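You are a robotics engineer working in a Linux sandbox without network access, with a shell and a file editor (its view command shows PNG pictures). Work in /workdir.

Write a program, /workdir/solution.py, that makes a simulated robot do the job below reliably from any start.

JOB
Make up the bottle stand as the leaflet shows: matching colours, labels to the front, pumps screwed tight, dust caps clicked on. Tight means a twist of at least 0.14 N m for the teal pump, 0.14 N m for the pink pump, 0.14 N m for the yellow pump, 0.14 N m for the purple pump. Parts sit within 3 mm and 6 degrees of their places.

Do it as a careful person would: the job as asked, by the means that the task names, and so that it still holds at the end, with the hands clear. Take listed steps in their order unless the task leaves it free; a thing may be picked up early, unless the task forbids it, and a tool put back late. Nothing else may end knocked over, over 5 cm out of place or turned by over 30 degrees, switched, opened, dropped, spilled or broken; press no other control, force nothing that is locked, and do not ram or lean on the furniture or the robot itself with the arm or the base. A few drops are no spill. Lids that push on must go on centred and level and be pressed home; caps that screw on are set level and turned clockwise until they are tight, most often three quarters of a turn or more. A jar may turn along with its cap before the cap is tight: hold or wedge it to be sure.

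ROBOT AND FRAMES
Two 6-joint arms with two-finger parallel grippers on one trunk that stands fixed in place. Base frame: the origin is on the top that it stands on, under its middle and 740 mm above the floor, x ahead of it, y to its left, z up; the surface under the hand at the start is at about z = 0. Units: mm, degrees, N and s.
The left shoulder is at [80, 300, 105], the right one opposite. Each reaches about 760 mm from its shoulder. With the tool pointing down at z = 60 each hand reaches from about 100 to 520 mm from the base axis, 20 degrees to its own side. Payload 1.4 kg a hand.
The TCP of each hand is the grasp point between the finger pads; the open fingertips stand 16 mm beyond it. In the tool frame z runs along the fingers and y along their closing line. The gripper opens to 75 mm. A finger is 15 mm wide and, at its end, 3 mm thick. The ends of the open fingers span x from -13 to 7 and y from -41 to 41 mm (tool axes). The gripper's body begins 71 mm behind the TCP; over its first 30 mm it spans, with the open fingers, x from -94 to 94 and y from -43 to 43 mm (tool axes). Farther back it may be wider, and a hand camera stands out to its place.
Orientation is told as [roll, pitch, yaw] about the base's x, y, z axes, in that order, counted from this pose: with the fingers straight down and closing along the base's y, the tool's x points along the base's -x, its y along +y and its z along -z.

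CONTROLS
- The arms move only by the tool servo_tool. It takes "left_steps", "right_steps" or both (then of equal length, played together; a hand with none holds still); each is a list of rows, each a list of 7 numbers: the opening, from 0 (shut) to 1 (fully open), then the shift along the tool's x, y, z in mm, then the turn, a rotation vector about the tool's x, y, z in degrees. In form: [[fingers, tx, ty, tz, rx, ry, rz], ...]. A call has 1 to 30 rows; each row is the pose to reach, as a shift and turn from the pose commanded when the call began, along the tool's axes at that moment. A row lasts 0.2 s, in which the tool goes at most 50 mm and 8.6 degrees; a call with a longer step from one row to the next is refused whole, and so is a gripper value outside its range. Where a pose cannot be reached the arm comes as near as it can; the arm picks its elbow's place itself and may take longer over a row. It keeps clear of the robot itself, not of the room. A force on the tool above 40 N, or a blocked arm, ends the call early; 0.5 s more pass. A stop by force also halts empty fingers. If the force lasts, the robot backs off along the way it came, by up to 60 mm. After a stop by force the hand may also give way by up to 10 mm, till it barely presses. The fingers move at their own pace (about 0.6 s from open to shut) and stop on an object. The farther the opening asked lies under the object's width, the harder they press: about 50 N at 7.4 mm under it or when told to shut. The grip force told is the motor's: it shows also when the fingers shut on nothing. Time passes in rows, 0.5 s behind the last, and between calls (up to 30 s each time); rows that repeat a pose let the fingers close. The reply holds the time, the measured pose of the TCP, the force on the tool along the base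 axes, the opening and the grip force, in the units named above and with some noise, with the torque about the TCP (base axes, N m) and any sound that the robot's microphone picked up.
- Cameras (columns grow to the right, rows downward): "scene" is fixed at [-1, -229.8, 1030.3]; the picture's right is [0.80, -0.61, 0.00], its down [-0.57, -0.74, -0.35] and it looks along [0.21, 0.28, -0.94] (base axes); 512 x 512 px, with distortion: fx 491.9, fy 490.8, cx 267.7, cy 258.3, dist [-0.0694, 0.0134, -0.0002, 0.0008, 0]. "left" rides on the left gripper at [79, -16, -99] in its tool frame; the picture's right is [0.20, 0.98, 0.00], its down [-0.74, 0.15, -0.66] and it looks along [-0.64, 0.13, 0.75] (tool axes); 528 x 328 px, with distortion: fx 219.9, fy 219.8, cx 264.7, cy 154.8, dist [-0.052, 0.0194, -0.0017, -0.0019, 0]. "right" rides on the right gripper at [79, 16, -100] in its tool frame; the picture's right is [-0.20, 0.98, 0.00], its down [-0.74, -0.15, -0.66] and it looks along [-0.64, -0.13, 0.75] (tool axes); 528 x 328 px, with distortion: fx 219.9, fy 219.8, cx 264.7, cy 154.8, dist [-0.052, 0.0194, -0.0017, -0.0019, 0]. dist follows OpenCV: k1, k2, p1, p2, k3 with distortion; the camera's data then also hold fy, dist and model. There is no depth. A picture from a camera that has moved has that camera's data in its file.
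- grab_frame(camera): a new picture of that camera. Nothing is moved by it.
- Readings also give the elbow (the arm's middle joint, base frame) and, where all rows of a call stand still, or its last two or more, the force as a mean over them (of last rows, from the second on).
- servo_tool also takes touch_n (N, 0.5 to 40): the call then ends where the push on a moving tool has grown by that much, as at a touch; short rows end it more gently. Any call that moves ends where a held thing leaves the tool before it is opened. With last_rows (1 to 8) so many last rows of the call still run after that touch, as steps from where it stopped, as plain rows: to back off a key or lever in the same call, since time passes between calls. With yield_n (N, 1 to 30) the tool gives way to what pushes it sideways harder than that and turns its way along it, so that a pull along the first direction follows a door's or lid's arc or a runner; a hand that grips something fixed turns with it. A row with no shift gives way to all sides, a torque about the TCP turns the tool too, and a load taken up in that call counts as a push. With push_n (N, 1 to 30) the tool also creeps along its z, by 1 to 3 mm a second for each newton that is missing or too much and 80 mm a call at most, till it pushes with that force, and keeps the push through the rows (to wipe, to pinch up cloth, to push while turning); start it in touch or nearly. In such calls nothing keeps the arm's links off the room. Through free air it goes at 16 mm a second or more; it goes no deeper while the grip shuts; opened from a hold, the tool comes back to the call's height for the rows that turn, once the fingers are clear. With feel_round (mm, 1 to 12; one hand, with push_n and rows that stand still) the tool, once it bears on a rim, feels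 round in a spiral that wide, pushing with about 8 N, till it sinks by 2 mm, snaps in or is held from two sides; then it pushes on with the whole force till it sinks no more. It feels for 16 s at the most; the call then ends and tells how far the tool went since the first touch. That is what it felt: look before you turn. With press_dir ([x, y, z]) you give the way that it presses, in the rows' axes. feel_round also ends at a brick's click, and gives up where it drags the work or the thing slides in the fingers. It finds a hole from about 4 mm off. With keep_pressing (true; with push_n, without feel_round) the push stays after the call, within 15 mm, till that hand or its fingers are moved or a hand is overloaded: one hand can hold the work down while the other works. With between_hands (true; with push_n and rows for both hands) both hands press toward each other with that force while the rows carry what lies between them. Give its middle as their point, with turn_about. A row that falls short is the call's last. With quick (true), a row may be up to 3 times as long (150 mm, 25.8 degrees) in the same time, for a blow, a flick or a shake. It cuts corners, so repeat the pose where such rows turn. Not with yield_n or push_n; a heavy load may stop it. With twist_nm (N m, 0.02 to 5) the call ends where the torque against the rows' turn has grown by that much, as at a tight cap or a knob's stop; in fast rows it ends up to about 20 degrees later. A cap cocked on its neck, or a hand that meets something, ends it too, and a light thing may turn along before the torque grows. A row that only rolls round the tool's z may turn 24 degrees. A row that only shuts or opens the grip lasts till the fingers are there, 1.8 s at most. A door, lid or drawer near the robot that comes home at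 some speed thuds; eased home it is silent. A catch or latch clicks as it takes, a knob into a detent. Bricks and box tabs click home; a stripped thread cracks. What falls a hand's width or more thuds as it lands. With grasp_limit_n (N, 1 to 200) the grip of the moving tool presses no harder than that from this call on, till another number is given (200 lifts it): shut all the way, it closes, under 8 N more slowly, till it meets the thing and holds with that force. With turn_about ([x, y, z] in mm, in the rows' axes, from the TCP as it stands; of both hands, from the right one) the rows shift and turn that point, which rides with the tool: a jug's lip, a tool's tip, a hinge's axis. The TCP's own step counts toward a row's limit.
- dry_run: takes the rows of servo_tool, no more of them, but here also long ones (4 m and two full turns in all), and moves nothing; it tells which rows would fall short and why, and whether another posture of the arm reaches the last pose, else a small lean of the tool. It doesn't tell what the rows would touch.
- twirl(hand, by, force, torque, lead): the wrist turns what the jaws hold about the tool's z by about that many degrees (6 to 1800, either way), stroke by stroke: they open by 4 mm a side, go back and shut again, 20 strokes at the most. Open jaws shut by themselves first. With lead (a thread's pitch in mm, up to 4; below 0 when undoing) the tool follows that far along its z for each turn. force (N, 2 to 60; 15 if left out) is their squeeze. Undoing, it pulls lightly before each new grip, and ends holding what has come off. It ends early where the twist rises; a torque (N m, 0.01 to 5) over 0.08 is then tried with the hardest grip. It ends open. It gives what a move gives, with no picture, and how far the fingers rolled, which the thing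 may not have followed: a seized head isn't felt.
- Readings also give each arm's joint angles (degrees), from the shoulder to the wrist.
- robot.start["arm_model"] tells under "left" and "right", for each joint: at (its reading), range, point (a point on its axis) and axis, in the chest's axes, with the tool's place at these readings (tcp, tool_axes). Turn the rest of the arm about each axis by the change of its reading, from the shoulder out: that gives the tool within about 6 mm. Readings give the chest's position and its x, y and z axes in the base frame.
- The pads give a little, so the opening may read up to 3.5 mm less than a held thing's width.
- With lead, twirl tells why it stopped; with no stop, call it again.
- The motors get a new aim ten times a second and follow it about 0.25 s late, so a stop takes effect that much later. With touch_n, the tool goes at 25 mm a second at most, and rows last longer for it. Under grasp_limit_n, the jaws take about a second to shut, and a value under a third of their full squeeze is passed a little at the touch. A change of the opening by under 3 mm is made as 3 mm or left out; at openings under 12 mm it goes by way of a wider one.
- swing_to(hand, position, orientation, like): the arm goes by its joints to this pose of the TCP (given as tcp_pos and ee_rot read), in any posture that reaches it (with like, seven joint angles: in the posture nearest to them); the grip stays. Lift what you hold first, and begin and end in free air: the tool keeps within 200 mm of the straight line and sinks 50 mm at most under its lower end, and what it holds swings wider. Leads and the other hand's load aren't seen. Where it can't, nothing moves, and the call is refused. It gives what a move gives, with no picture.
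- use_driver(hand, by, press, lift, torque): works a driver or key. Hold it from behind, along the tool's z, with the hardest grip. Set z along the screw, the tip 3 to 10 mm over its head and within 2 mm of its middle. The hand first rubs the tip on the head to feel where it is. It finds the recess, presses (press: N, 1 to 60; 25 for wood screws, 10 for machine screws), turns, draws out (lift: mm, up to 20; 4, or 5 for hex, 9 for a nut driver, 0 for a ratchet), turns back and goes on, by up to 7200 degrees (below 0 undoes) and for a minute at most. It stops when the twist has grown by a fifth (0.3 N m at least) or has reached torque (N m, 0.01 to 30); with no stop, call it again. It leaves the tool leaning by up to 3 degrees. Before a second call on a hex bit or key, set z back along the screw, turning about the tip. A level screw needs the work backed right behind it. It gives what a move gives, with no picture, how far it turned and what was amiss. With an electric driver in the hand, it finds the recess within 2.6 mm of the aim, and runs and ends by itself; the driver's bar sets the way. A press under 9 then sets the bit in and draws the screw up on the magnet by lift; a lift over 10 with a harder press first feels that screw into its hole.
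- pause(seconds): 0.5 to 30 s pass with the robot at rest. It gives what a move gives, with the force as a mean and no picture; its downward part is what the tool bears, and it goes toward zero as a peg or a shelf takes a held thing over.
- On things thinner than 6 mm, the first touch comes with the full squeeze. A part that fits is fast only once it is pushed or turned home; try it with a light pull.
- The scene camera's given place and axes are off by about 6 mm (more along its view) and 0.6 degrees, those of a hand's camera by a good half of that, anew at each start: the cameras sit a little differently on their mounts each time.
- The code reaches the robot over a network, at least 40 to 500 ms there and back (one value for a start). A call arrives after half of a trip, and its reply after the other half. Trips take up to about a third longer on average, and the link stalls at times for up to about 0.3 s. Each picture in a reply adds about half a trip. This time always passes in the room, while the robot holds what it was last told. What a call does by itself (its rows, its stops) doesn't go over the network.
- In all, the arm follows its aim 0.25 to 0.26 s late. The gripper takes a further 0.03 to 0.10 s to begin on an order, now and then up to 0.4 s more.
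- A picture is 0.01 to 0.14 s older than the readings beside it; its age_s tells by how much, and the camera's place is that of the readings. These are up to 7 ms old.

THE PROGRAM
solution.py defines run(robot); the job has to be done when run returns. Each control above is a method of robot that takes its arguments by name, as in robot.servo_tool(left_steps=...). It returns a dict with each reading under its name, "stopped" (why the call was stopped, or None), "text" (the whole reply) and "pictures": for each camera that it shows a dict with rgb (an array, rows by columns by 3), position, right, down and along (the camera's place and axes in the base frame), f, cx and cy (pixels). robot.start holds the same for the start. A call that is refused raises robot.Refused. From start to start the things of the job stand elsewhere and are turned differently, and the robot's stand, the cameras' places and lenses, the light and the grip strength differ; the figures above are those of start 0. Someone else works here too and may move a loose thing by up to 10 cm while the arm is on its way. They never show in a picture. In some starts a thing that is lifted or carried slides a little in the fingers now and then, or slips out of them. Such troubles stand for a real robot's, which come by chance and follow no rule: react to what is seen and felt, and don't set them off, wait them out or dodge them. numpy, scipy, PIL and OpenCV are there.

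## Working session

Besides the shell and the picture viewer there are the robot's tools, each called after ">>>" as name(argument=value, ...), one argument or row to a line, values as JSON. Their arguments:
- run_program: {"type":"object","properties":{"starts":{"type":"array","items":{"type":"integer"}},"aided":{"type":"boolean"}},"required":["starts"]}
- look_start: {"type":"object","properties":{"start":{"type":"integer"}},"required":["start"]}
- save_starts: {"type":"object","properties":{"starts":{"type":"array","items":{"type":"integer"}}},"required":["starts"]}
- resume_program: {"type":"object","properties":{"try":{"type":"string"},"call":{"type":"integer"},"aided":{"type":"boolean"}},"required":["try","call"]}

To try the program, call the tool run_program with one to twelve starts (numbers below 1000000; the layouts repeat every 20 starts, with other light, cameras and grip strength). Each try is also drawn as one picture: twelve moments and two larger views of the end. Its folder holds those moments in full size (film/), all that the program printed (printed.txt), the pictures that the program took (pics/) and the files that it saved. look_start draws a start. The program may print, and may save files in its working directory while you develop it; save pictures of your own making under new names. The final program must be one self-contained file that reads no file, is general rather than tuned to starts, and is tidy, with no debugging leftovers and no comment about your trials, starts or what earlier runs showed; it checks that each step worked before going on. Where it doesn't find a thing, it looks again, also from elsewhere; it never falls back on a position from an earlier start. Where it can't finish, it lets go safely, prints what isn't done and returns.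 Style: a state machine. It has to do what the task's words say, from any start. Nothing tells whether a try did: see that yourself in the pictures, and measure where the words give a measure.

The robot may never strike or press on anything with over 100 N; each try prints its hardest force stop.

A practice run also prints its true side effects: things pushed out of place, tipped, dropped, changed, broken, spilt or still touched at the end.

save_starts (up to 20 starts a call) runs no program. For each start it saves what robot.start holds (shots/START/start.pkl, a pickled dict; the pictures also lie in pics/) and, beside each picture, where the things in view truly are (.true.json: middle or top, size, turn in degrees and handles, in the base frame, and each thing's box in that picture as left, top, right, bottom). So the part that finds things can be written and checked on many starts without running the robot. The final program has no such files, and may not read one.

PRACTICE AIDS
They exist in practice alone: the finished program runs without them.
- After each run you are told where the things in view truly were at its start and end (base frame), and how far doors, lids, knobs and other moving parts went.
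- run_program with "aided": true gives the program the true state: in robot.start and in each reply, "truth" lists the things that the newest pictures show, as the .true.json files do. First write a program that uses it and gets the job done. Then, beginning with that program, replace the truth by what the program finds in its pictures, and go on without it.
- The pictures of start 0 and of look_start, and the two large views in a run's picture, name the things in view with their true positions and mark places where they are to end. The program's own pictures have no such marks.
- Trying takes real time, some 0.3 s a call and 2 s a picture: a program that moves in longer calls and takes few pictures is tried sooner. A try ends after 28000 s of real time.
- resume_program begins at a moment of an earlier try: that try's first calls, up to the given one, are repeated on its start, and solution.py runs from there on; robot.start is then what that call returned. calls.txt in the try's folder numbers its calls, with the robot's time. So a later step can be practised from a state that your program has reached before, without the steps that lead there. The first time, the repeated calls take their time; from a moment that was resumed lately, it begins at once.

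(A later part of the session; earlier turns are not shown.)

```bash
cd /workdir; cat src/10_geometry.py src/20_solids.py src/25_shapes.py
```

```text
import enum
import functools
import itertools
from dataclasses import dataclass, field

import cv2
import numpy as np
from scipy.optimize import linear_sum_assignment
from scipy.spatial import ConvexHull
from scipy.spatial.transform import Rotation

# ---------------------------------------------------------------------------
# Poses (4 x 4 matrices, mm and degrees; most helpers also take stacks of them)
# ---------------------------------------------------------------------------

X, Y, Z = np.eye(3)


def pose(rotation=np.eye(3), position=(0, 0, 0)):
    rotation, position = np.asarray(rotation, float), np.asarray(position, float)
    result = np.zeros(np.broadcast_shapes(rotation.shape[:-2], position.shape[:-1]) + (4, 4))
    result[..., :3, :3], result[..., :3, 3], result[..., 3, 3] = rotation, position, 1
    return result


def shift(vector):
    return pose(position=vector)


def turn(axis, degrees):
    """A turn about the x, y or z axis (0, 1, 2)."""
    angle = np.radians(degrees)
    result = np.zeros(np.shape(angle) + (4, 4)) + np.eye(4)
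    a, b = (axis + 1) % 3, (axis + 2) % 3
    result[..., a, a] = result[..., b, b] = np.cos(angle)
    result[..., b, a] = np.sin(angle)
    result[..., a, b] = -np.sin(angle)
    return result


def from_vector(vector):
    """The pose for a shift followed by a rotation vector."""
    vector = np.array(vector, float)
    return pose(Rotation.from_rotvec(vector[..., 3:], degrees=True).as_matrix(), vector[..., :3])


def to_vector(frame):
    turned = Rotation.from_matrix(frame[..., :3, :3].copy()).as_rotvec(degrees=True)
    return np.concatenate([frame[..., :3, 3], turned], -1)


def inverse(frame):
    back = np.swapaxes(frame[..., :3, :3], -1, -2)
    return pose(back, -(back @ frame[..., :3, 3:])[..., 0])


def apply(frame, points):
    points = np.asarray(points, float)
    if points.ndim == 1:
        return frame[..., :3, :3] @ points + frame[..., :3, 3]
    return points @ np.swapaxes(frame[..., :3, :3], -1, -2) + frame[..., None, :3, 3]


def norm(vector):
    return np.linalg.norm(vector, axis=-1)


def unit(vector):
    return vector / (norm(vector)[..., None] + 1e-12)


def dot(a, b):
    return (a * b).sum(-1)


def wrap(degrees, period=360):
    return (degrees + period / 2) % period - period / 2


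def bearing(vector):
    return np.degrees(np.arctan2(vector[..., 1], vector[..., 0]))


def angle_between(a, b):
    return np.degrees(np.arccos(np.clip(dot(unit(a), unit(b)), -1, 1)))


def tilt_of(frame):
    return angle_between(frame[..., :3, 2], Z)


def standing(position, yaw=0.0):
    return shift(position) @ turn(2, yaw)


def levelled(frame, height=0.0):
    return standing([*frame[:2, 3], height], bearing(frame[:3, 0]))


def raised(frame, heights):
    return shift(np.multiply.outer(heights, Z)) @ frame


# ---------------------------------------------------------------------------
# Arm kinematics. Joints: base, shoulder, elbow, wrist pitch, wrist swing, roll
# ---------------------------------------------------------------------------

DOWN = pose(np.diag([-1.0, 1.0, -1.0]))
SHOULDER = np.array([20.0, 0.0, 105.0])      # from the foot of the base axis
UPPER_ARM = np.array([0.0, 0.0, 264.0])
FOREARM = np.array([-60.0, 0.0, 245.0])
WRIST_LINK = 74.1
WRIST_TO_TCP = np.array([44.0, 0.0, 166.3])
JOINT_LOW = np.array([-145.0, -88.0, 2.0, -88.0, -88.0, -118.0])
JOINT_HIGH = np.array([145.0, 118.0, 175.0, 88.0, 88.0, 118.0])
ELBOW_STRAIGHT = np.degrees(np.arctan2(-FOREARM[0], FOREARM[2]))


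def tool_pose(position, yaw, lean):
    """Fingers down, heading `yaw`, their tips swung ahead by `lean` about the closing line."""
    return standing(position, yaw) @ turn(1, -np.asarray(lean, float)) @ DOWN


def arm_frames(q):
    """Frames of the shoulder, elbow, pitch joint, wrist and tool, from the foot of the arm."""
    shoulder = turn(2, q[..., 0]) @ shift(SHOULDER) @ turn(1, q[..., 1])
    elbow = shoulder @ shift(UPPER_ARM) @ turn(1, q[..., 2])
    pitch = elbow @ shift(FOREARM) @ turn(1, q[..., 3] - 180)
    wrist = pitch @ shift(-WRIST_LINK * Z) @ turn(0, q[..., 4])
    return shoulder, elbow, pitch, wrist, wrist @ turn(2, q[..., 5]) @ DOWN @ shift(WRIST_TO_TCP)


def arm_joints(tool):
    """Joint angles for a tool pose; out of reach, the elbow comes out straight."""
    wrist = apply(tool, -WRIST_TO_TCP)
    base = bearing(wrist)
    local = turn(2, -base) @ tool @ DOWN
    pitch = np.arctan2(local[..., 0, 2], local[..., 2, 2])
    swing = -np.arcsin(np.clip(local[..., 1, 2], -1, 1))
    roll = np.arctan2(local[..., 1, 0], local[..., 1, 1])
    out = norm(wrist[..., :2]) + WRIST_LINK * np.sin(pitch) - SHOULDER[0]
    up = wrist[..., 2] + WRIST_LINK * np.cos(pitch) - SHOULDER[2]
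    a, b = norm(UPPER_ARM), norm(FOREARM)
    bend = np.arccos(np.clip((out ** 2 + up ** 2 - a * a - b * b) / (2 * a * b), -1, 1))
    shoulder = np.degrees(np.arctan2(out, up) - np.arctan2(b * np.sin(bend), a + b * np.cos(bend)))
    elbow = np.degrees(bend) + ELBOW_STRAIGHT
    return np.stack([base, shoulder, elbow, np.degrees(pitch) + 180 - shoulder - elbow,
                     np.degrees(swing), np.degrees(roll)], -1)


def joint_margin(q):
    """Degrees left to the nearest joint end or to a nearly straight elbow."""
    ends = np.minimum(q - JOINT_LOW, JOINT_HIGH - q).min(-1)
    return np.minimum(ends, (q[..., 2] - ELBOW_STRAIGHT - 12) / 2)


def gravity_torque(q):
    """Rough torque (N m) of the arm's own weight on each joint."""
    shoulder, elbow, pitch, wrist, tool = arm_frames(q)
    weights = [(14.0, apply(shoulder, UPPER_ARM / 2)), (10.0, apply(elbow, FOREARM / 2)),
               (4.5, pitch[..., :3, 3]), (4.0, wrist[..., :3, 3]),
               (7.0, apply(tool, [-40, 0, -100]))]
    torque = np.zeros(q.shape)
    for index, (frame, axis) in enumerate([(shoulder, 1), (elbow, 1), (pitch, 1), (wrist, 0)]):
        moment = sum(weight * (at - frame[..., :3, 3]) for weight, at in weights[index:]) / 1000
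        torque[..., index + 1] = (moment[..., 0] * frame[..., 1, axis]
                                  - moment[..., 1] * frame[..., 0, axis])
    return torque


# ---------------------------------------------------------------------------
# Shapes: convex solids that serve for seeing, hiding and clearance alike
# ---------------------------------------------------------------------------

TEAL, PINK, YELLOW, PURPLE, WHITE, GREY, DARK, WOOD, TABLE = range(9)
SET_COLOURS = {TEAL: "teal", PINK: "pink", YELLOW: "yellow", PURPLE: "purple"}


@dataclass
class Edges:
    """Samples along edges, each between a face and a side, rounded by `radius`."""
    points: np.ndarray
    face: np.ndarray
    side: np.ndarray
    radius: float = 0.0
    painted: bool = False       # shows wherever its face does, not only on the outline

    def seen_from(self, eye):
        """Points and outward directions of the samples that show as a border."""
        sight = unit(eye - self.points)
        face, side = dot(sight, self.face), dot(sight, self.side)
        if self.painted:
            return self.points[face > 0.15], self.side[face > 0.15]
        outward = unit(abs(side)[:, None] * self.face + abs(face)[:, None] * self.side)
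        points = self.points + self.radius * (outward - self.face - self.side)
        return points[face * side < 0], outward[face * side < 0]


@dataclass
class Flanks:
    """The two sides of a cylinder about the z axis."""
    radius: float
    heights: np.ndarray

    def seen_from(self, eye):
        spread = np.arccos(min(self.radius / (norm(eye[:2]) + 1e-9), 1.0))
        angles = np.arctan2(eye[1], eye[0]) + np.repeat([spread, -spread], len(self.heights))
        outward = np.stack([np.cos(angles), np.sin(angles), 0 * angles], 1)
        return self.radius * outward + np.tile(self.heights, 2)[:, None] * Z, outward


class Solid:
    """A convex solid of one colour, with the edges by which it is located."""

    def __init__(self, colour, corners, edges=()):
        self.colour, self.corners, self.edges = colour, np.asarray(corners, float), list(edges)
        planes = np.unique(ConvexHull(self.corners).equations.round(5), axis=0)
        self.normals, self.offsets = planes[:, :3], planes[:, 3]
        self.centre = self.corners.mean(0)
        self.radius = norm(self.corners - self.centre).max()

    def distance(self, points):
        """A lower bound of the distance to the solid, negative inside."""
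        return (points @ self.normals.T + self.offsets).max(-1)

    def depth(self, eye, rays):
        """How far each ray runs before it meets the solid."""
        slope = self.normals @ rays.T
        with np.errstate(divide="ignore", invalid="ignore"):
            run = -(self.normals @ eye + self.offsets)[:, None] / slope
        enter = np.where(slope < 0, run, -np.inf).max(0)
        leave = np.where(slope >= 0, run, np.inf).min(0)
        return np.where((enter < leave) & (enter > 0), enter, np.inf)


@dataclass(eq=False)
class Body:
    solids: list
    pose: np.ndarray

    @property
    def corners(self):
        return np.vstack([solid.corners for solid in self.solids])


def block(colour, corners, edged=True, rounding=0.0, painted=None, spacing=4.1):
    """A six-sided solid from its corners in x, y, z order; `painted` is the face of a decal."""
    corners = np.array(corners, float)
    grid = corners.reshape(2, 2, 2, 3)
    normals = {}
    for axis, end in itertools.product(range(3), range(2)):
        face = grid.take(end, axis)
        normal = unit(np.cross(face[1, 1] - face[0, 0], face[1, 0] - face[0, 1]))
        normals[axis, end] = normal * np.sign(normal @ (face.mean((0, 1)) - corners.mean(0)))
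    samples = []
    for first, second in itertools.permutations(normals, 2):
        wanted = first < second if painted is None else normals[first] @ painted > 0.9
        if wanted and first[0] != second[0]:
            ends = dict([first, second])
            start, stop = grid[tuple(ends.get(axis, slice(None)) for axis in range(3))]
            for point in np.linspace(start, stop, int(norm(stop - start) / spacing) + 3)[1:-1]:
                samples.append([point, normals[first], normals[second]])
    edges = [Edges(*np.swapaxes(samples, 0, 1), rounding, painted is not None)] if edged else []
    return Solid(colour, corners, edges)


def box(colour, xs, ys, zs, **style):
    return block(colour, list(itertools.product(xs, ys, zs)), **style)


def ring(count):
    angles = np.arange(count) * 2 * np.pi / count
    return np.stack([np.cos(angles), np.sin(angles), 0 * angles], 1)


def rim(radius, height, face, rounding=0.0, painted=False):
    side = ring(36)
    return Edges(radius * side + height * Z, np.tile(face, (36, 1)), side, rounding, painted)


def cylinder(colour, radius, low, high, edged=True, rounding=0.0):
    corners = np.vstack([radius * ring(16) + height * Z for height in (low, high)])
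    edges = [rim(radius, low, -Z, rounding), rim(radius, high, Z, rounding),
             Flanks(radius, np.linspace(low, high, int((high - low) / 2) + 3)[1:-1])]
    return Solid(colour, corners, edges if edged else [])


@functools.lru_cache(maxsize=64)
def hand_solids(opening):
    """The fingers and the palm in the tool frame."""
    solids = [box(DARK, (-94, 14), (-50, 50), (-101, -60), edged=False)]
    for side, level in itertools.product((1, -1), range(3)):
        corners = [[xs[i], side * (opening / 2 + ys[j]), z] for i in (0, 1) for j in (0, 1)
                   for z, xs, ys in FINGER_SECTIONS[level:level + 2]]
        solids.append(block(DARK, corners, edged=level < 2, spacing=2.9))
    return solids


PAD = np.array([-2.5, 0.0, 8.0])        # middle of the finger pads in the tool frame
NAIL = np.array([5.5, 0.0, 16.0])       # the lowest edge of fingers that lean ahead
FINGER_SECTIONS = [(16.0, (-6.0, 5.5), (0.0, 3.2)), (-2.3, (-21.9, 3.9), (0.2, 6.15)),
                   (-40.0, (-56.5, 7.0), (2.8, 17.8)), (-62.0, (-94.0, 12.0), (3.0, 28.0))]


POCKET_PITCH, POCKET_HALF, STAND_TOP = 68.0, 21.3, 34.0


def stand_solids():
    """The stand about the middle of its pocket row; the colour tabs lie toward -x."""
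    half, heights, style = POCKET_HALF, (2.0, STAND_TOP), {"rounding": 2.15}
    middles = [(1.5 - colour) * POCKET_PITCH for colour in SET_COLOURS]
    walls = np.sort([-140.8, 140.8] + [y + end for y in middles for end in (-half, half)])
    return ([box(WHITE, xs, walls[[0, -1]], heights, **style) for xs in ((-60.7, -half), (half, 45.7))]
            + [box(WHITE, (-half, half), ys, heights, **style) for ys in walls.reshape(-1, 2)]
            + [box(DARK, (-22, 22), (-130, 130), (0, 28), edged=False)]
            + [box(colour, (-52.05, -32.05), (y - 20, y + 20), (33, 34.2), painted=Z, spacing=2.9)
               for colour, y in zip(SET_COLOURS, middles)])


BOTTLE_HEIGHT, PUMP_HEIGHT, TUBE_LENGTH, CAP_HEIGHT, HOLDER_TOP = 86.0, 47.0, 62.0, 33.2, 76.0


def bottle_solids(colour):
    """A bottle about the middle of its foot; the label faces -x."""
    mouth = cylinder(DARK, 6.1, BOTTLE_HEIGHT - 1, BOTTLE_HEIGHT + 0.1)
    mouth.edges = [rim(6.1, BOTTLE_HEIGHT, Z, painted=True)]
    return [box(colour, (-20, 20), (-20, 20), (0.3, 70.7), rounding=3.0),
            cylinder(colour, 10.2, 70.7, BOTTLE_HEIGHT, rounding=0.5), mouth,
            box(WHITE, (-20.1, -19), (-16.15, 16.15), (28.1, 65.1), painted=-X, spacing=3.3)]


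def pump_solids(colour):
    """A pump about the lower end of its collar."""
    return [cylinder(colour, 13.7, 0, 17.8, rounding=0.5),
            cylinder(colour, 11.8, 17.8, 24, rounding=0.5),
            cylinder(colour, 7, 24, 28, edged=False),
            cylinder(WHITE, 8.2, 32.4, PUMP_HEIGHT, rounding=1.0)]


def tube_solid():
    """The dip tube under a pump; it shows well only from near by."""
    tube = cylinder(WHITE, 2.1, -TUBE_LENGTH, 0)
    tube.edges = [rim(2.1, -TUBE_LENGTH, -Z, 1.5), Flanks(2.1, np.linspace(4 - TUBE_LENGTH, -4, 14))]
    return tube


def cap_solids(colour):
    """A dust cap about the middle of its open end."""
    return [cylinder(colour, 13.7, 0.5, CAP_HEIGHT)]


def holder_solids():
    """The pump holder: a board on two legs with feet."""
    solids = [box(WOOD, (-115.4, 115.4), (-25.2, 25.2), (66, HOLDER_TOP), rounding=1.0)]
    for end in (-110.3, 110.3):
        solids += [box(WOOD, (end - 5, end + 5), (-25.2, 25.2), (6, 66), rounding=1.0),
                   box(WOOD, (end - 10.6, end + 10.6), (-45, 45), (0, 6), rounding=1.0)]
    return solids


def leaflet_solids():
    """The leaflet on its easel, about the middle of its front lower edge; it leans toward +x."""
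    corners = [[xs[end], y, z] for end in (0, 1) for y in (-210, 210)
               for z, xs in ((0, (0, 150)), (265, (140, 150)))]
    return [block(WHITE, corners, painted=unit(np.array([-265.0, 0, 140])), spacing=9.0)]
```

```bash
cd /workdir; cat src/30_view.py src/35_things.py
```

```text
# ---------------------------------------------------------------------------
# Pictures
# ---------------------------------------------------------------------------

TABLE_TINT = np.array([0.84, 1.0, 1.18])
EDGE_NOISE = 0.6            # pixels


def sample(image, pixels):
    """Bilinear values of an image at any array of pixels; zero outside it."""
    flat = pixels.reshape(-1, 2).astype(np.float32)
    grid = np.zeros((len(flat) // 256 + 1, 256, 2), np.float32)
    grid.reshape(-1, 2)[:len(flat)] = flat
    values = cv2.remap(image, grid, None, cv2.INTER_LINEAR).reshape((-1,) + image.shape[2:])
    return values[:len(flat)].reshape(pixels.shape[:-1] + image.shape[2:])


def local_mean(values, mask, usual):
    """The mean of the masked values round each pixel; where there are none, the usual value."""
    total, count = (cv2.blur(cv2.blur(np.float32(layer), (61, 61)), (61, 61)) for layer in (values * mask, mask))
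    return (total + 0.05 * usual) / (count + 0.05)


def colour_maps(image):
    """One soft mask per colour, with light and colour cast judged by the blue table."""
    hue, strength, light = cv2.split(cv2.cvtColor(image[::3, ::3], cv2.COLOR_RGB2HSV))
    blue = image[::3, ::3][(hue > 195) & (hue < 240) & (strength > 0.1) & (light > 0.22)]
    table = np.median(blue, 0) if len(blue) > 200 else TABLE_TINT * 0.45
    balanced = (image * TABLE_TINT / table / TABLE_TINT[2]).astype(np.float32)
    hue, strength, light = cv2.split(cv2.cvtColor(balanced, cv2.COLOR_RGB2HSV))

    def tinted(low, high, least, darkest):
        return ((hue - low) % 360 < high - low) & (strength > least) & (light > darkest)

    bleached, bluish = image.min(-1) > 0.88, tinted(197, 235, 0.17, 0.35)
    pale = strength < local_mean(strength, bluish & (strength > 0.21), 0.288) - 0.05
    masks = {
        TEAL: tinted(150, 197, 0.33, 0.15),
        PINK: tinted(322, 373, 0.2, 0.45),
        YELLOW: tinted(35, 68, 0.5, 0.4) & (hue + 60 * strength > 73),
        PURPLE: tinted(241, 300, 0.22, 0.3),
        TABLE: bluish & ~pale,
        WHITE: (strength < 0.3) & (light > 0.9) & ~tinted(130, 375, 0.12, 0) | bleached,
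        GREY: pale & (light > 0.72 - strength) & ~tinted(270, 480, 0.06, 0) & ~bleached,
    }
    masks[WOOD] = tinted(14, 40, 0.3, 0.25) & ~masks[YELLOW]
    masks[DARK] = (light < 0.8) & ~np.any(list(masks.values()), 0)
    return {colour: cv2.GaussianBlur(mask.astype(np.uint8) * 255, (0, 0), 0.7)
            for colour, mask in masks.items()}


class View:
    """A picture with its lens, its colour maps and the believed pose of its camera."""

    def __init__(self, picture):
        axes = np.array([picture["right"], picture["down"], picture["along"]], float).T
        self.pose = pose(Rotation.from_matrix(axes).as_matrix(), picture["position"])
        self.focal = np.array([picture["f"], picture.get("fy", picture["f"])], float)
        self.centre = np.array([picture["cx"], picture["cy"]], float)
        self.lens = np.array(picture.get("dist", np.zeros(5)), float)
        self.image = cv2.GaussianBlur(np.asarray(picture["rgb"], np.float32) / 255, (0, 0), 0.7)
        self.size = np.array(self.image.shape[1::-1])
        self.colours = colour_maps(self.image)
        self.robot_parts = []

    @property
    def eye(self):
        return self.pose[:3, 3]

    def distort(self, points):
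        k1, k2, p1, p2, k3 = self.lens
        x, y = points[..., 0], points[..., 1]
        r2 = np.minimum(x * x + y * y, 4.0)
        gain = 1 + r2 * (k1 + r2 * (k2 + r2 * k3)) + 2 * (p1 * y + p2 * x).clip(-0.1, 0.1)
        return np.stack([x * gain + p2 * r2, y * gain + p1 * r2], -1)

    def pixels_of(self, local):
        """Pixels of points given in the camera's frame."""
        flat = local[..., :2] / np.maximum(local[..., 2:], 1.0)
        return self.distort(flat) * self.focal + self.centre

    def project(self, points):
        return self.pixels_of(apply(inverse(self.pose), points))

    def rays(self, pixels):
        flat = seen = (pixels - self.centre) / self.focal
        for _ in range(4):
            flat = flat + seen - self.distort(flat)
        return unit(flat @ self.pose[:3, :2].T + self.pose[:3, 2])

    def on_level(self, pixels, height):
        """Where the rays through these pixels meet a level plane."""
        rays = self.rays(pixels)
        return self.eye + rays * (height - self.eye[2]) / np.minimum(rays[..., 2:], -1e-3)

    def shows(self, pixels, border=2):
        return ((pixels >= border) & (pixels <= self.size - 1 - border)).all(-1)

    def cast(self, pixels, bodies):
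        """Depth and colour of what the bodies put at these pixels, and which body it is."""
        rays = self.rays(pixels)
        depth = np.full(len(rays), np.inf)
        colour, owner = np.full(len(rays), TABLE), np.full(len(rays), -1)
        for index, body in enumerate(bodies):
            eye = (self.eye - body.pose[:3, 3]) @ body.pose[:3, :3]
            local = rays @ body.pose[:3, :3]
            for solid in body.solids:
                towards = solid.centre - eye
                reach = towards @ towards - solid.radius ** 2
                near = np.flatnonzero(local @ towards > (np.sqrt(reach) if reach > 0 else -np.inf))
                if len(near):
                    run = solid.depth(eye, local[near])
                    first = run < depth[near]
                    hit = near[first]
                    depth[hit], colour[hit], owner[hit] = run[first], solid.colour, index
        return depth, colour, owner

    def sees(self, points, bodies):
        """Which of the points lie in the picture and are hidden by nothing."""
        local = apply(inverse(self.pose), points)
        pixels = self.pixels_of(local)
        depth = self.cast(pixels, [*bodies, *self.robot_parts])[0]
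        return self.shows(pixels) & (local[:, 2] > 15) & (depth > norm(local))

    def share_of(self, colours, pixels):
        """How much each row of pixels shows its row's colour."""
        result = np.zeros(pixels.shape[:-1])
        for colour in np.unique(colours):
            result[colours == colour] = sample(self.colours[colour], pixels[colours == colour]) / 255
        return result


class Outline:
    """The borders that a body should show in a view, and where the picture has them."""

    def __init__(self, view, body, others):
        self.view = view
        eye = apply(inverse(body.pose), view.eye)
        parts = [(*edges.seen_from(eye), solid.colour)
                 for solid in body.solids for edges in solid.edges]
        points, outward = (np.vstack([part[k] for part in parts]) for k in (0, 1))
        colours = np.concatenate([np.full(len(part[0]), part[2]) for part in parts])
        to_camera = inverse(view.pose) @ body.pose
        local = apply(to_camera, points)
        pixels = view.pixels_of(local)
        along, across = (view.pixels_of(apply(to_camera, points + 0.1 * way)) - pixels
                         for way in (np.cross(outward, unit(eye - points)), outward))
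        normals = unit(along[:, ::-1] * [1, -1])
        normals *= np.sign(dot(normals, across))[:, None]

        shown = np.flatnonzero(view.shows(pixels, 4) & (local[:, 2] > 15))
        probes = pixels[shown, None] + np.array([-1.3, 2, -3.5, 3.5])[:, None] * normals[shown, None]
        depth, colour, owner = (values.reshape(-1, 4) for values in view.cast(
            probes.reshape(-1, 2), [body, *others, *view.robot_parts]))
        nearer = depth < norm(local[shown])[:, None] - np.where(owner == 0, 14, 2)
        shown = shown[(owner[:, 0] == 0) & (colour[:, 0] == colours[shown])
                      & (colour[:, 1] != colours[shown]) & ~nearer[:, 1]
                      & ~(nearer & (owner != 0)).any(1)]
        self.points, self.colours = points[shown], colours[shown]
        self.pixels, self.normals = pixels[shown], normals[shown]
        self.found = np.zeros(len(shown), bool)

    def snap(self, reach):
        """Move each pixel to the likeliest border within `reach` of it."""
        steps = np.arange(-reach - 2, reach + 2.1, 0.5)
        line = self.pixels[:, None] + steps[:, None] * self.normals[:, None]
        profile, share = sample(self.view.image, line), self.view.share_of(self.colours, line)
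        contrast = norm(profile[:, 6:-2] - profile[:, 2:-6]) * self.view.shows(line[:, 4:-4])
        leaving = share[:, :-8] * (1 - 0.8 * share[:, 8:])
        steps, rows = steps[4:-4], np.arange(len(line))
        peak = contrast >= np.maximum(np.roll(contrast, 1, 1), np.roll(contrast, -1, 1))
        peak[:, [0, -1]] = False
        score = peak * np.sqrt(contrast) * (0.15 + leaving) * np.exp(-0.5 * (steps / reach) ** 2)
        best = score.argmax(1).clip(1, len(steps) - 2)
        before, top, after = (contrast[rows, best + k] for k in (-1, 0, 1))
        offset = steps[best] + 0.25 * ((before - after) / (before - 2 * top + after - 1e-9)).clip(-1, 1)
        self.pixels = self.pixels + offset[:, None] * self.normals
        self.found = peak[rows, best] & (top > 0.035) & (
            (leaving[rows, best] > 0.15) | np.isin(self.colours, (GREY, WHITE, DARK)))
        self.weights = self.found * np.minimum(top / 0.12, 1)

    def misfit(self, body_pose):
        """Pixels by which the body, so placed, misses each found border."""
        pixels = self.view.pixels_of(apply(inverse(self.view.pose) @ body_pose, self.points))
        return dot(pixels - self.pixels, self.normals)


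@dataclass
class Fit:
    pose: np.ndarray
    matched: int                # border samples that agree with the pose
    expected: int
    information: np.ndarray

    @property
    def support(self):
        return self.matched / (self.expected + 4)


def fit_body(body, views, others, spread, reaches=(6, 3, 2), frame=None):
    """Lay a body's outline on the pictures. `spread` tells how far its pose may be off, along
    and about the axes of `frame` (its own, if none is given)."""
    frame = body.pose if frame is None else frame
    rest = inverse(frame) @ body.pose
    prior = np.diag(np.maximum(spread, 1e-3) ** -2.0)
    nudges = np.vstack([np.zeros(6), 1e-2 * np.eye(6)])
    change = np.zeros(6)
    for reach in reaches:
        moved = Body(body.solids, frame @ from_vector(change) @ rest)
        outlines = [Outline(view, moved, others) for view in views]
        for outline in outlines:
            outline.snap(reach)
        weights = np.concatenate([outline.weights for outline in outlines])
        for scale in np.maximum(reach * np.array([0.6, 0.35, 0.2, 0.2]), 0.4):
            poses = frame @ from_vector(change + nudges) @ rest
            misfits = np.hstack([outline.misfit(poses) for outline in outlines])
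            slopes = (misfits[1:] - misfits[0]) / 1e-2
            weighted = slopes * weights / (1 + (misfits[0] / scale) ** 2) ** 1.5 / EDGE_NOISE ** 2
            information = weighted @ slopes.T
            change = change - np.linalg.solve(information + prior, weighted @ misfits[0] + prior @ change)
    matched = int(((weights > 0) & (abs(misfits[0]) < 1.0)).sum())
    return Fit(frame @ from_vector(change) @ rest, matched, len(weights), information)


# ---------------------------------------------------------------------------
# The things of the job, and finding them
# ---------------------------------------------------------------------------

OWN = -1                    # stands for a thing's own colour


@dataclass(eq=False)
class Kind:
    """What things of one sort share. `probes` are points with the colour that they show when
    the thing is there; `rests` are the poses in which it can be at rest over the origin."""
    name: str
    probes: list
    rests: list
    fallen: list = ()
    width: float = 0.0
    tip_height: float = 0.0     # of the fingertips on it, when gripped
    height: float = 0.0
    squeeze: float = 0.0
    round: bool = False


def lying(height, middle, tilt=90):
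    return [standing(height * Z, yaw) @ turn(1, tilt) @ shift(-middle * Z) for yaw in range(0, 360, 30)]


BOTTLE = Kind("bottle", [(80 * Z, OWN)] + [(p, OWN) for p in itertools.product((-16, 16), (-16, 16), (4, 68))],
              [turn(2, yaw) for yaw in range(0, 90, 15)], lying(20, 38),
              width=40.0, tip_height=40.0, height=BOTTLE_HEIGHT, squeeze=30.0)
PUMP = Kind("pump", [(16 * Z, OWN), (44 * Z, WHITE), (36 * Z, WHITE)] + [(p + 3 * Z, OWN) for p in 10 * ring(4)],
            [shift((HOLDER_TOP + lift) * Z) for lift in (0, 8)], lying(15.5, 10, 101),
            width=27.0, tip_height=5.0, height=PUMP_HEIGHT, squeeze=25.0, round=True)
CAP = Kind("dust cap", [(z * Z, OWN) for z in (16, 8, 28)] + [(p, TABLE) for p in 28 * ring(3)],
           [np.eye(4)], lying(13.7, 16.5),
           width=27.0, tip_height=11.0, height=CAP_HEIGHT, squeeze=15.0, round=True)
STAND = Kind("stand", [], [], height=STAND_TOP)
HOLDER = Kind("pump holder", [((x, y, 72), OWN) for x in (-108, -55, 0, 55, 108) for y in (-20, 20)],
              [turn(2, yaw) for yaw in range(-90, 90, 5)], height=HOLDER_TOP)
LEAFLET = Kind("leaflet", [((x, y, 0), colour) for y in range(-200, 201, 50) for x, colour in ((12, OWN), (-12, TABLE))]
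               + [((x, y, 0), TABLE) for x in (0, 12) for y in (-240, -225, 225, 240)],
               [turn(2, yaw) for yaw in range(-60, 61, 3)])


@dataclass(eq=False)
class Thing(Body):
    kind: Kind = None
    colour: int = WHITE
    clues: np.ndarray = field(default_factory=lambda: np.zeros(4))      # by face, for a label or a mouth
    lost: bool = True           # its pose, if any, is only where it was last seen
    searched_in_vain: bool = False

    @property
    def middle(self):
        return apply(self.pose, self.solids[0].centre)

    @property
    def label_known(self):
        return self.kind is not BOTTLE or self.clues[0] - self.clues[1:].max() > 0.35

    @property
    def doubtful_sides(self):
        """Bearings from which a look would tell which way round the thing is."""
        normals = []
        if not self.label_known:
            normals = -(self.pose @ turn(2, 90 * np.argsort(-self.clues)[:2]))[:, :3, 0]
        if self.kind is CAP and 45 < tilt_of(self.pose) < 135 and self.clues[0] - self.clues[1] < 1.2:
            normals = [self.pose[:3, 2], -self.pose[:3, 2]]
        return [bearing(normal) for normal in normals if normal[2] > -0.5]

    @property
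    def name(self):
        return f"{SET_COLOURS.get(self.colour, '')} {self.kind.name}".strip()

    def distance(self, points):
        local = apply(inverse(self.pose), points)
        return np.min([solid.distance(local) for solid in self.solids], 0)

    def cuts_into(self, other):
        return other.distance(apply(self.pose, self.corners)).min() < -4.5 or (
            other.kind is self.kind and norm(other.middle - self.middle) < 20)

    def underlies(self, points):
        """Whether each point lies over or in the thing, seen from above."""
        local = apply(inverse(self.pose), points)
        return ((local > self.corners.min(0)) & (local < self.corners.max(0)))[..., :2].all(-1)

    def at(self, where):
        return Thing(self.solids, where, self.kind, self.colour, self.clues.copy())

    def take_place_of(self, found):
        """Adopt a fitted pose; one that is all but upright is taken as upright."""
        self.pose, self.clues, self.lost = found.pose, found.clues, False
        if tilt_of(self.pose) < 5:
            centre, height = self.solids[0].centre, self.pose[2, 3]
            upright = standing(found.middle, bearing(self.pose[:3, 0])) @ shift(-centre)
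            self.pose = levelled(upright, height if height > 6 else 0.0)


def tumbled(thing):
    """Poses at any angle and height over the origin, as of a part that has fallen on other things."""
    rests = [standing(height * Z, yaw) @ turn(1, tilt) @ turn(2, roll)
             for height in range(22, 125, 8) for tilt in np.arange(0, 181, 22.5)
             for yaw in np.linspace(0, 360, int(15 * np.sin(np.radians(tilt))) + 1, endpoint=False)
             for roll in ((0,) if thing.kind.round else (0, 45))]
    return np.array(rests) @ shift(-thing.solids[0].centre)


def patch(thing, view, others):
    """Pixels on and round a thing, with the colour and the body (0: the thing) due at each."""
    local = apply(inverse(view.pose) @ thing.pose, thing.corners)
    outline = view.pixels_of(local)
    pixels = outline.min(0) + np.mgrid[-0.2:1.2:26j, -0.2:1.2:26j].reshape(2, -1).T * np.ptp(outline, axis=0)
    pixels = pixels[view.shows(pixels) & (local[:, 2].min() > 20)]
    return pixels, *view.cast(pixels, [thing, *others, *view.robot_parts])[1:]


def agreement(thing, views, others):
    """How well the thing's colour fills its outline and no more (0 to 1)."""
    overlap = evidence = 0.0
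    for view in views:
        pixels, colour, owner = patch(thing, view, others)
        seen = sample(view.colours[thing.colour], pixels) / 255
        due = (owner == 0) & (colour == thing.colour)
        weight = (owner == 0).sum() / 250 * min(1, 250 / norm(view.eye - thing.middle)) ** 2
        overlap += weight * seen[due].sum() / (due.sum() + seen[(owner <= 0) & ~due].sum() + 1)
        evidence += weight
    return overlap / (evidence + 0.02)


def shown_gone(thing, view, others):
    """Whether a view from near by has bare table where the thing should be."""
    pixels, _, owner = patch(thing, view, others)
    if (owner == 0).sum() < 100 or norm(view.eye - thing.middle) > 400:
        return False
    bare = sample(view.colours[TABLE], pixels[owner == 0]).mean() / 255
    return bare > (0.85 if thing.kind is CAP else 0.3)


class Votes:
    """Maps over the table of the colours that the views see through points at given heights."""

    CELL = 4.0

    def __init__(self, views, middle=(340, 0), reach=(340, 760)):
        self.views, self.levels = views, {}
        cells = np.mgrid[-reach[0]:reach[0]:self.CELL, -reach[1]:reach[1]:self.CELL, 0:1]
        self.grid = np.moveaxis(cells[..., 0], 0, -1) + [*middle, 0]

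    def level(self, height):
        if height not in self.levels:
            points = (self.grid + height * Z).reshape(-1, 3)
            sums = np.zeros((TABLE + 1, len(points)), np.float32)
            for view in self.views:
                local = apply(inverse(view.pose), points)
                pixels = view.pixels_of(local)
                shown = np.flatnonzero(view.shows(pixels) & (local[:, 2] > 20))
                weight = (250 / np.clip(norm(local[shown]) * 220 / view.focal[0], 250, None)) ** 2
                for colour, mask in view.colours.items():
                    sums[colour, shown] += weight * sample(mask, pixels[shown]) / 255
            sums[DARK] *= 0.2
            total = sums.sum(0) - np.minimum(sums[WHITE], sums[GREY])
            self.levels[height] = (sums / (total + 0.3)).reshape((-1,) + self.grid.shape[:2])
        return self.levels[height]

    def score(self, thing, rest):
        """For each cell, how well the votes suit the thing at rest there."""
        total = 0
        for point, colour in thing.kind.probes:
            point, colour = apply(rest, point), thing.colour if colour == OWN else colour
            shares = self.level(round(point[2]))
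            cells = (self.grid + point - self.grid[0, 0]) / self.CELL
            total += sample(shares[colour] - shares[TABLE] * (colour != TABLE), cells[..., 1::-1])
        return cv2.GaussianBlur(total / len(thing.kind.probes), (0, 0), 1.2)

    def guesses(self, thing, rests, others, count):
        """The thing at the likeliest vacant places, in the `count` likeliest rests at each."""
        @functools.lru_cache(maxsize=None)
        def vacant(height):
            return np.all([other.distance(self.grid + height * Z) > 4 for other in others], 0)

        heights = apply(np.array(rests), thing.solids[0].centre)[:, 2].round()
        scores = np.array([self.score(thing, rest) * vacant(height) for rest, height in zip(rests, heights)])
        best = scores.max(0)
        for _ in range(4):
            cell = np.unravel_index(best.argmax(), best.shape)
            if best[cell] > 0.12:
                for index in np.argsort(-scores[(slice(None), *cell)])[:count]:
                    yield Thing(thing.solids, shift(self.grid[cell]) @ rests[index], thing.kind, thing.colour)
                best[norm(self.grid - self.grid[cell]) < 25] = 0


def nearest_views(point, views, count=6):
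    """The views that show a point from nearest."""
    def distance(view):
        return norm(view.eye - point) + 1000 * (not view.sees(point[None], [])[0])

    return sorted(views, key=distance)[:count]


def read_label(bottle, views, others):
    """Weigh, face by face, how much label the views show, and turn the bottle's pose to suit."""
    spots = np.mgrid[-20:-19, -13:13:6j, 31:62:6j].reshape(3, -1).T
    for quarter, view in itertools.product(range(4), views):
        face = bottle.pose @ turn(2, 90 * quarter)
        points = apply(face, spots)
        facing = unit(points - view.eye) @ face[:3, 0]
        white, grey, own = (sample(view.colours[colour], view.project(points)) / 255
                            for colour in (WHITE, GREY, bottle.colour))
        bottle.clues[quarter] += np.mean(view.sees(points, others) * (facing > 0.2) * facing
                                         * (2 * np.maximum(white, grey) - own))
    quarters = bottle.clues.argmax()
    bottle.pose, bottle.clues = bottle.pose @ turn(2, 90 * quarters), np.roll(bottle.clues, -quarters)


def read_mouth(cap, views, others):
    """Weigh, end by end, how hollow a cap looks from near by, and turn its pose over to suit."""
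    ends = [np.eye(4), shift(CAP_HEIGHT * Z) @ turn(1, 180)]
    spots = np.vstack([radius * ring(16) for radius in (3, 6, 8.5, 12.3)]) - 0.3 * Z
    for end, view in itertools.product(range(2), views):
        face = cap.pose @ ends[end]
        points, way = apply(face, spots), face[:3, 3] - view.eye
        if unit(way) @ face[:3, 2] > 0.3 and norm(way) < 280 and view.sees(points, others).all():
            inside, edge = np.split(sample(view.image, view.project(points)).sum(-1), [-16])
            cap.clues[end] += np.clip(9.4 - 10 * np.percentile(inside, 15) / np.percentile(edge, 75), -1, 1)
            trace("mouth", end, norm(way), unit(way) @ face[:3, 2], np.percentile(inside, 15) / np.percentile(edge, 75), np.ptp(np.percentile(inside, [15, 85])) / np.median(edge))
    if cap.clues[1] > cap.clues[0] + 0.35 * (tilt_of(cap.pose) < 45):
        cap.pose, cap.clues = cap.pose @ ends[1], cap.clues[[1, 0, 2, 3]]


# How freely a fit may move a thing
LEVEL, UNTILTED = (5, 5, 0.3, 0, 0, 12), (3, 3, 3, 0, 0, 12)
LOOSE, FREE = (5, 5, 4, 3, 3, 12), (6, 6, 6, 12, 12, 12)
FAR_REACHES = (12, 8, 5, 3, 3)
FAIR, GOOD = 0.48, 0.72


def refit(guess, views, others, spread=LEVEL, reaches=(8, 5, 3, 2)):
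    """How well the thing suits the views (0 to 1), and the thing as fitted to them."""
    plain = Body(guess.solids if guess.label_known else guess.solids[:-1], guess.pose)
    fit = fit_body(plain, views, others, spread, reaches, shift(guess.middle))
    found = guess.at(fit.pose)
    if found.kind is BOTTLE:
        read_label(found, views, others)
    filled = 1.0 if found.kind is LEAFLET else agreement(found, views, others)
    return np.sqrt(fit.support * filled), found


def clashes(thing, others):
    """Whether a thing would cut into the table, the stand or a known thing of its own colour."""
    return apply(thing.pose, thing.corners)[:, 2].min() < -4 or any(
        thing.cuts_into(other) for other in others if other.kind is STAND or other.colour == thing.colour)


def best_fit(guesses, views, others, spread):
    """The best of the fits from several first guesses; the first good one will do.
    A part that seems to lie is also tried end for end."""
    best = 0.0, None
    for guess in guesses:
        near = nearest_views(guess.middle, views)
        results = [refit(guess, near, others, spread, FAR_REACHES)]
        score, found = results[0]
        if score > FAIR and 30 < tilt_of(found.pose):
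            turned = found.pose @ shift(2 * found.solids[0].centre) @ turn(1, 180)
            results.append(refit(guess.at(turned), near, others, spread))
        best = max([best, *(result for result in results if not clashes(result[1], others))],
                   key=lambda result: result[0])
        if best[0] > GOOD:
            break
    return best


def search(thing, votes, others, hunches=()):
    """The thing in the pose in which the views show it best, or None. Odd poses need more proof.
    With hunches of its pose the views are taken to be near ones, which can tell any pose."""
    kind, best = thing.kind, (FAIR, None)
    spread = LOOSE if kind is PUMP else LEVEL
    trials = [((Thing(thing.solids, hunch, kind, thing.colour) for hunch in hunches), LOOSE, 0.0),
              (votes.guesses(thing, kind.rests, others, 3), spread, 0.0)]
    if kind.fallen:
        trials.append((votes.guesses(thing, kind.fallen, others, 3), spread, 0.08))
        if hunches:
            trials.append((votes.guesses(thing, tumbled(thing), others, 30), FREE, 0.2))
    for guesses, spread, handicap in trials:
        score, found = best_fit(guesses, votes.views, others, spread)
        best = max(best, (score - handicap, found), key=lambda entry: entry[0])
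        if best[0] > 0.6:
            break
    return best[1]


def stand_guesses(view):
    """Stand poses that would explain two colour patches of the picture as two of its tabs."""
    eye, tabs = view.pose[:3, 3], []
    for colour in SET_COLOURS:
        _, _, stats, centres = cv2.connectedComponentsWithStats(np.uint8(view.colours[colour] > 127))
        largest = [index for index in np.argsort(-stats[:, 4])[1:9] if stats[index, 4] > 8]
        tabs += [(colour, point) for point in view.on_level(centres[largest], STAND_TOP)]
    for (first, a), (second, b) in itertools.combinations(tabs, 2):
        scale = (second - first) * POCKET_PITCH / (norm(a - b) + 1e-6)
        if 0.6 < scale < 1.6:
            yield (standing(eye + scale * (a - eye), bearing(a - b) - 90)
                   @ shift([42, (first - 1.5) * POCKET_PITCH, -STAND_TOP]))


def stand_likeness(view, poses):
    """For each pose, how much of the stand's pattern of tabs on white the picture shows there."""
    tabs = [((x, (1.5 - colour) * POCKET_PITCH + y, STAND_TOP), colour)
            for colour in SET_COLOURS for x in (-47, -37) for y in (-13, 0, 13)]
    white = [((x, y * POCKET_PITCH * 0.97, STAND_TOP), WHITE) for x in (-42, 0, 34) for y in range(-2, 3)]
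    table = [((x, y * POCKET_PITCH, 17), TABLE) for x in (-100, 85) for y in range(-2, 3)]
    points, colours = (np.array(column) for column in zip(*tabs, *white, *table))
    return view.share_of(colours, np.swapaxes(view.project(apply(poses, points)), 0, 1)).mean(0)


def spot_stand(view, stand, others):
    """Find the stand anywhere in one picture, whose camera pose may be well off."""
    guesses = np.array(list(stand_guesses(view)))
    if not len(guesses):
        return None
    guess = guesses[stand_likeness(view, guesses).argmax()]
    moved = [Body(other.solids, guess @ inverse(stand.pose) @ other.pose) for other in others]
    rough = fit_body(Body(stand.solids, guess), [view], moved, (20, 20, 20, 6, 6, 6), (8, 6, 4, 3))
    fit = fit_body(Body(stand.solids, rough.pose), [view], moved, (20, 20, 20, 5, 5, 5), (2, 2), view.pose)
    sound = fit.support > 0.65 and fit.matched > 150 and tilt_of(fit.pose) < 14
    return fit if sound and stand_likeness(view, fit.pose[None])[0] > 0.55 else None
```

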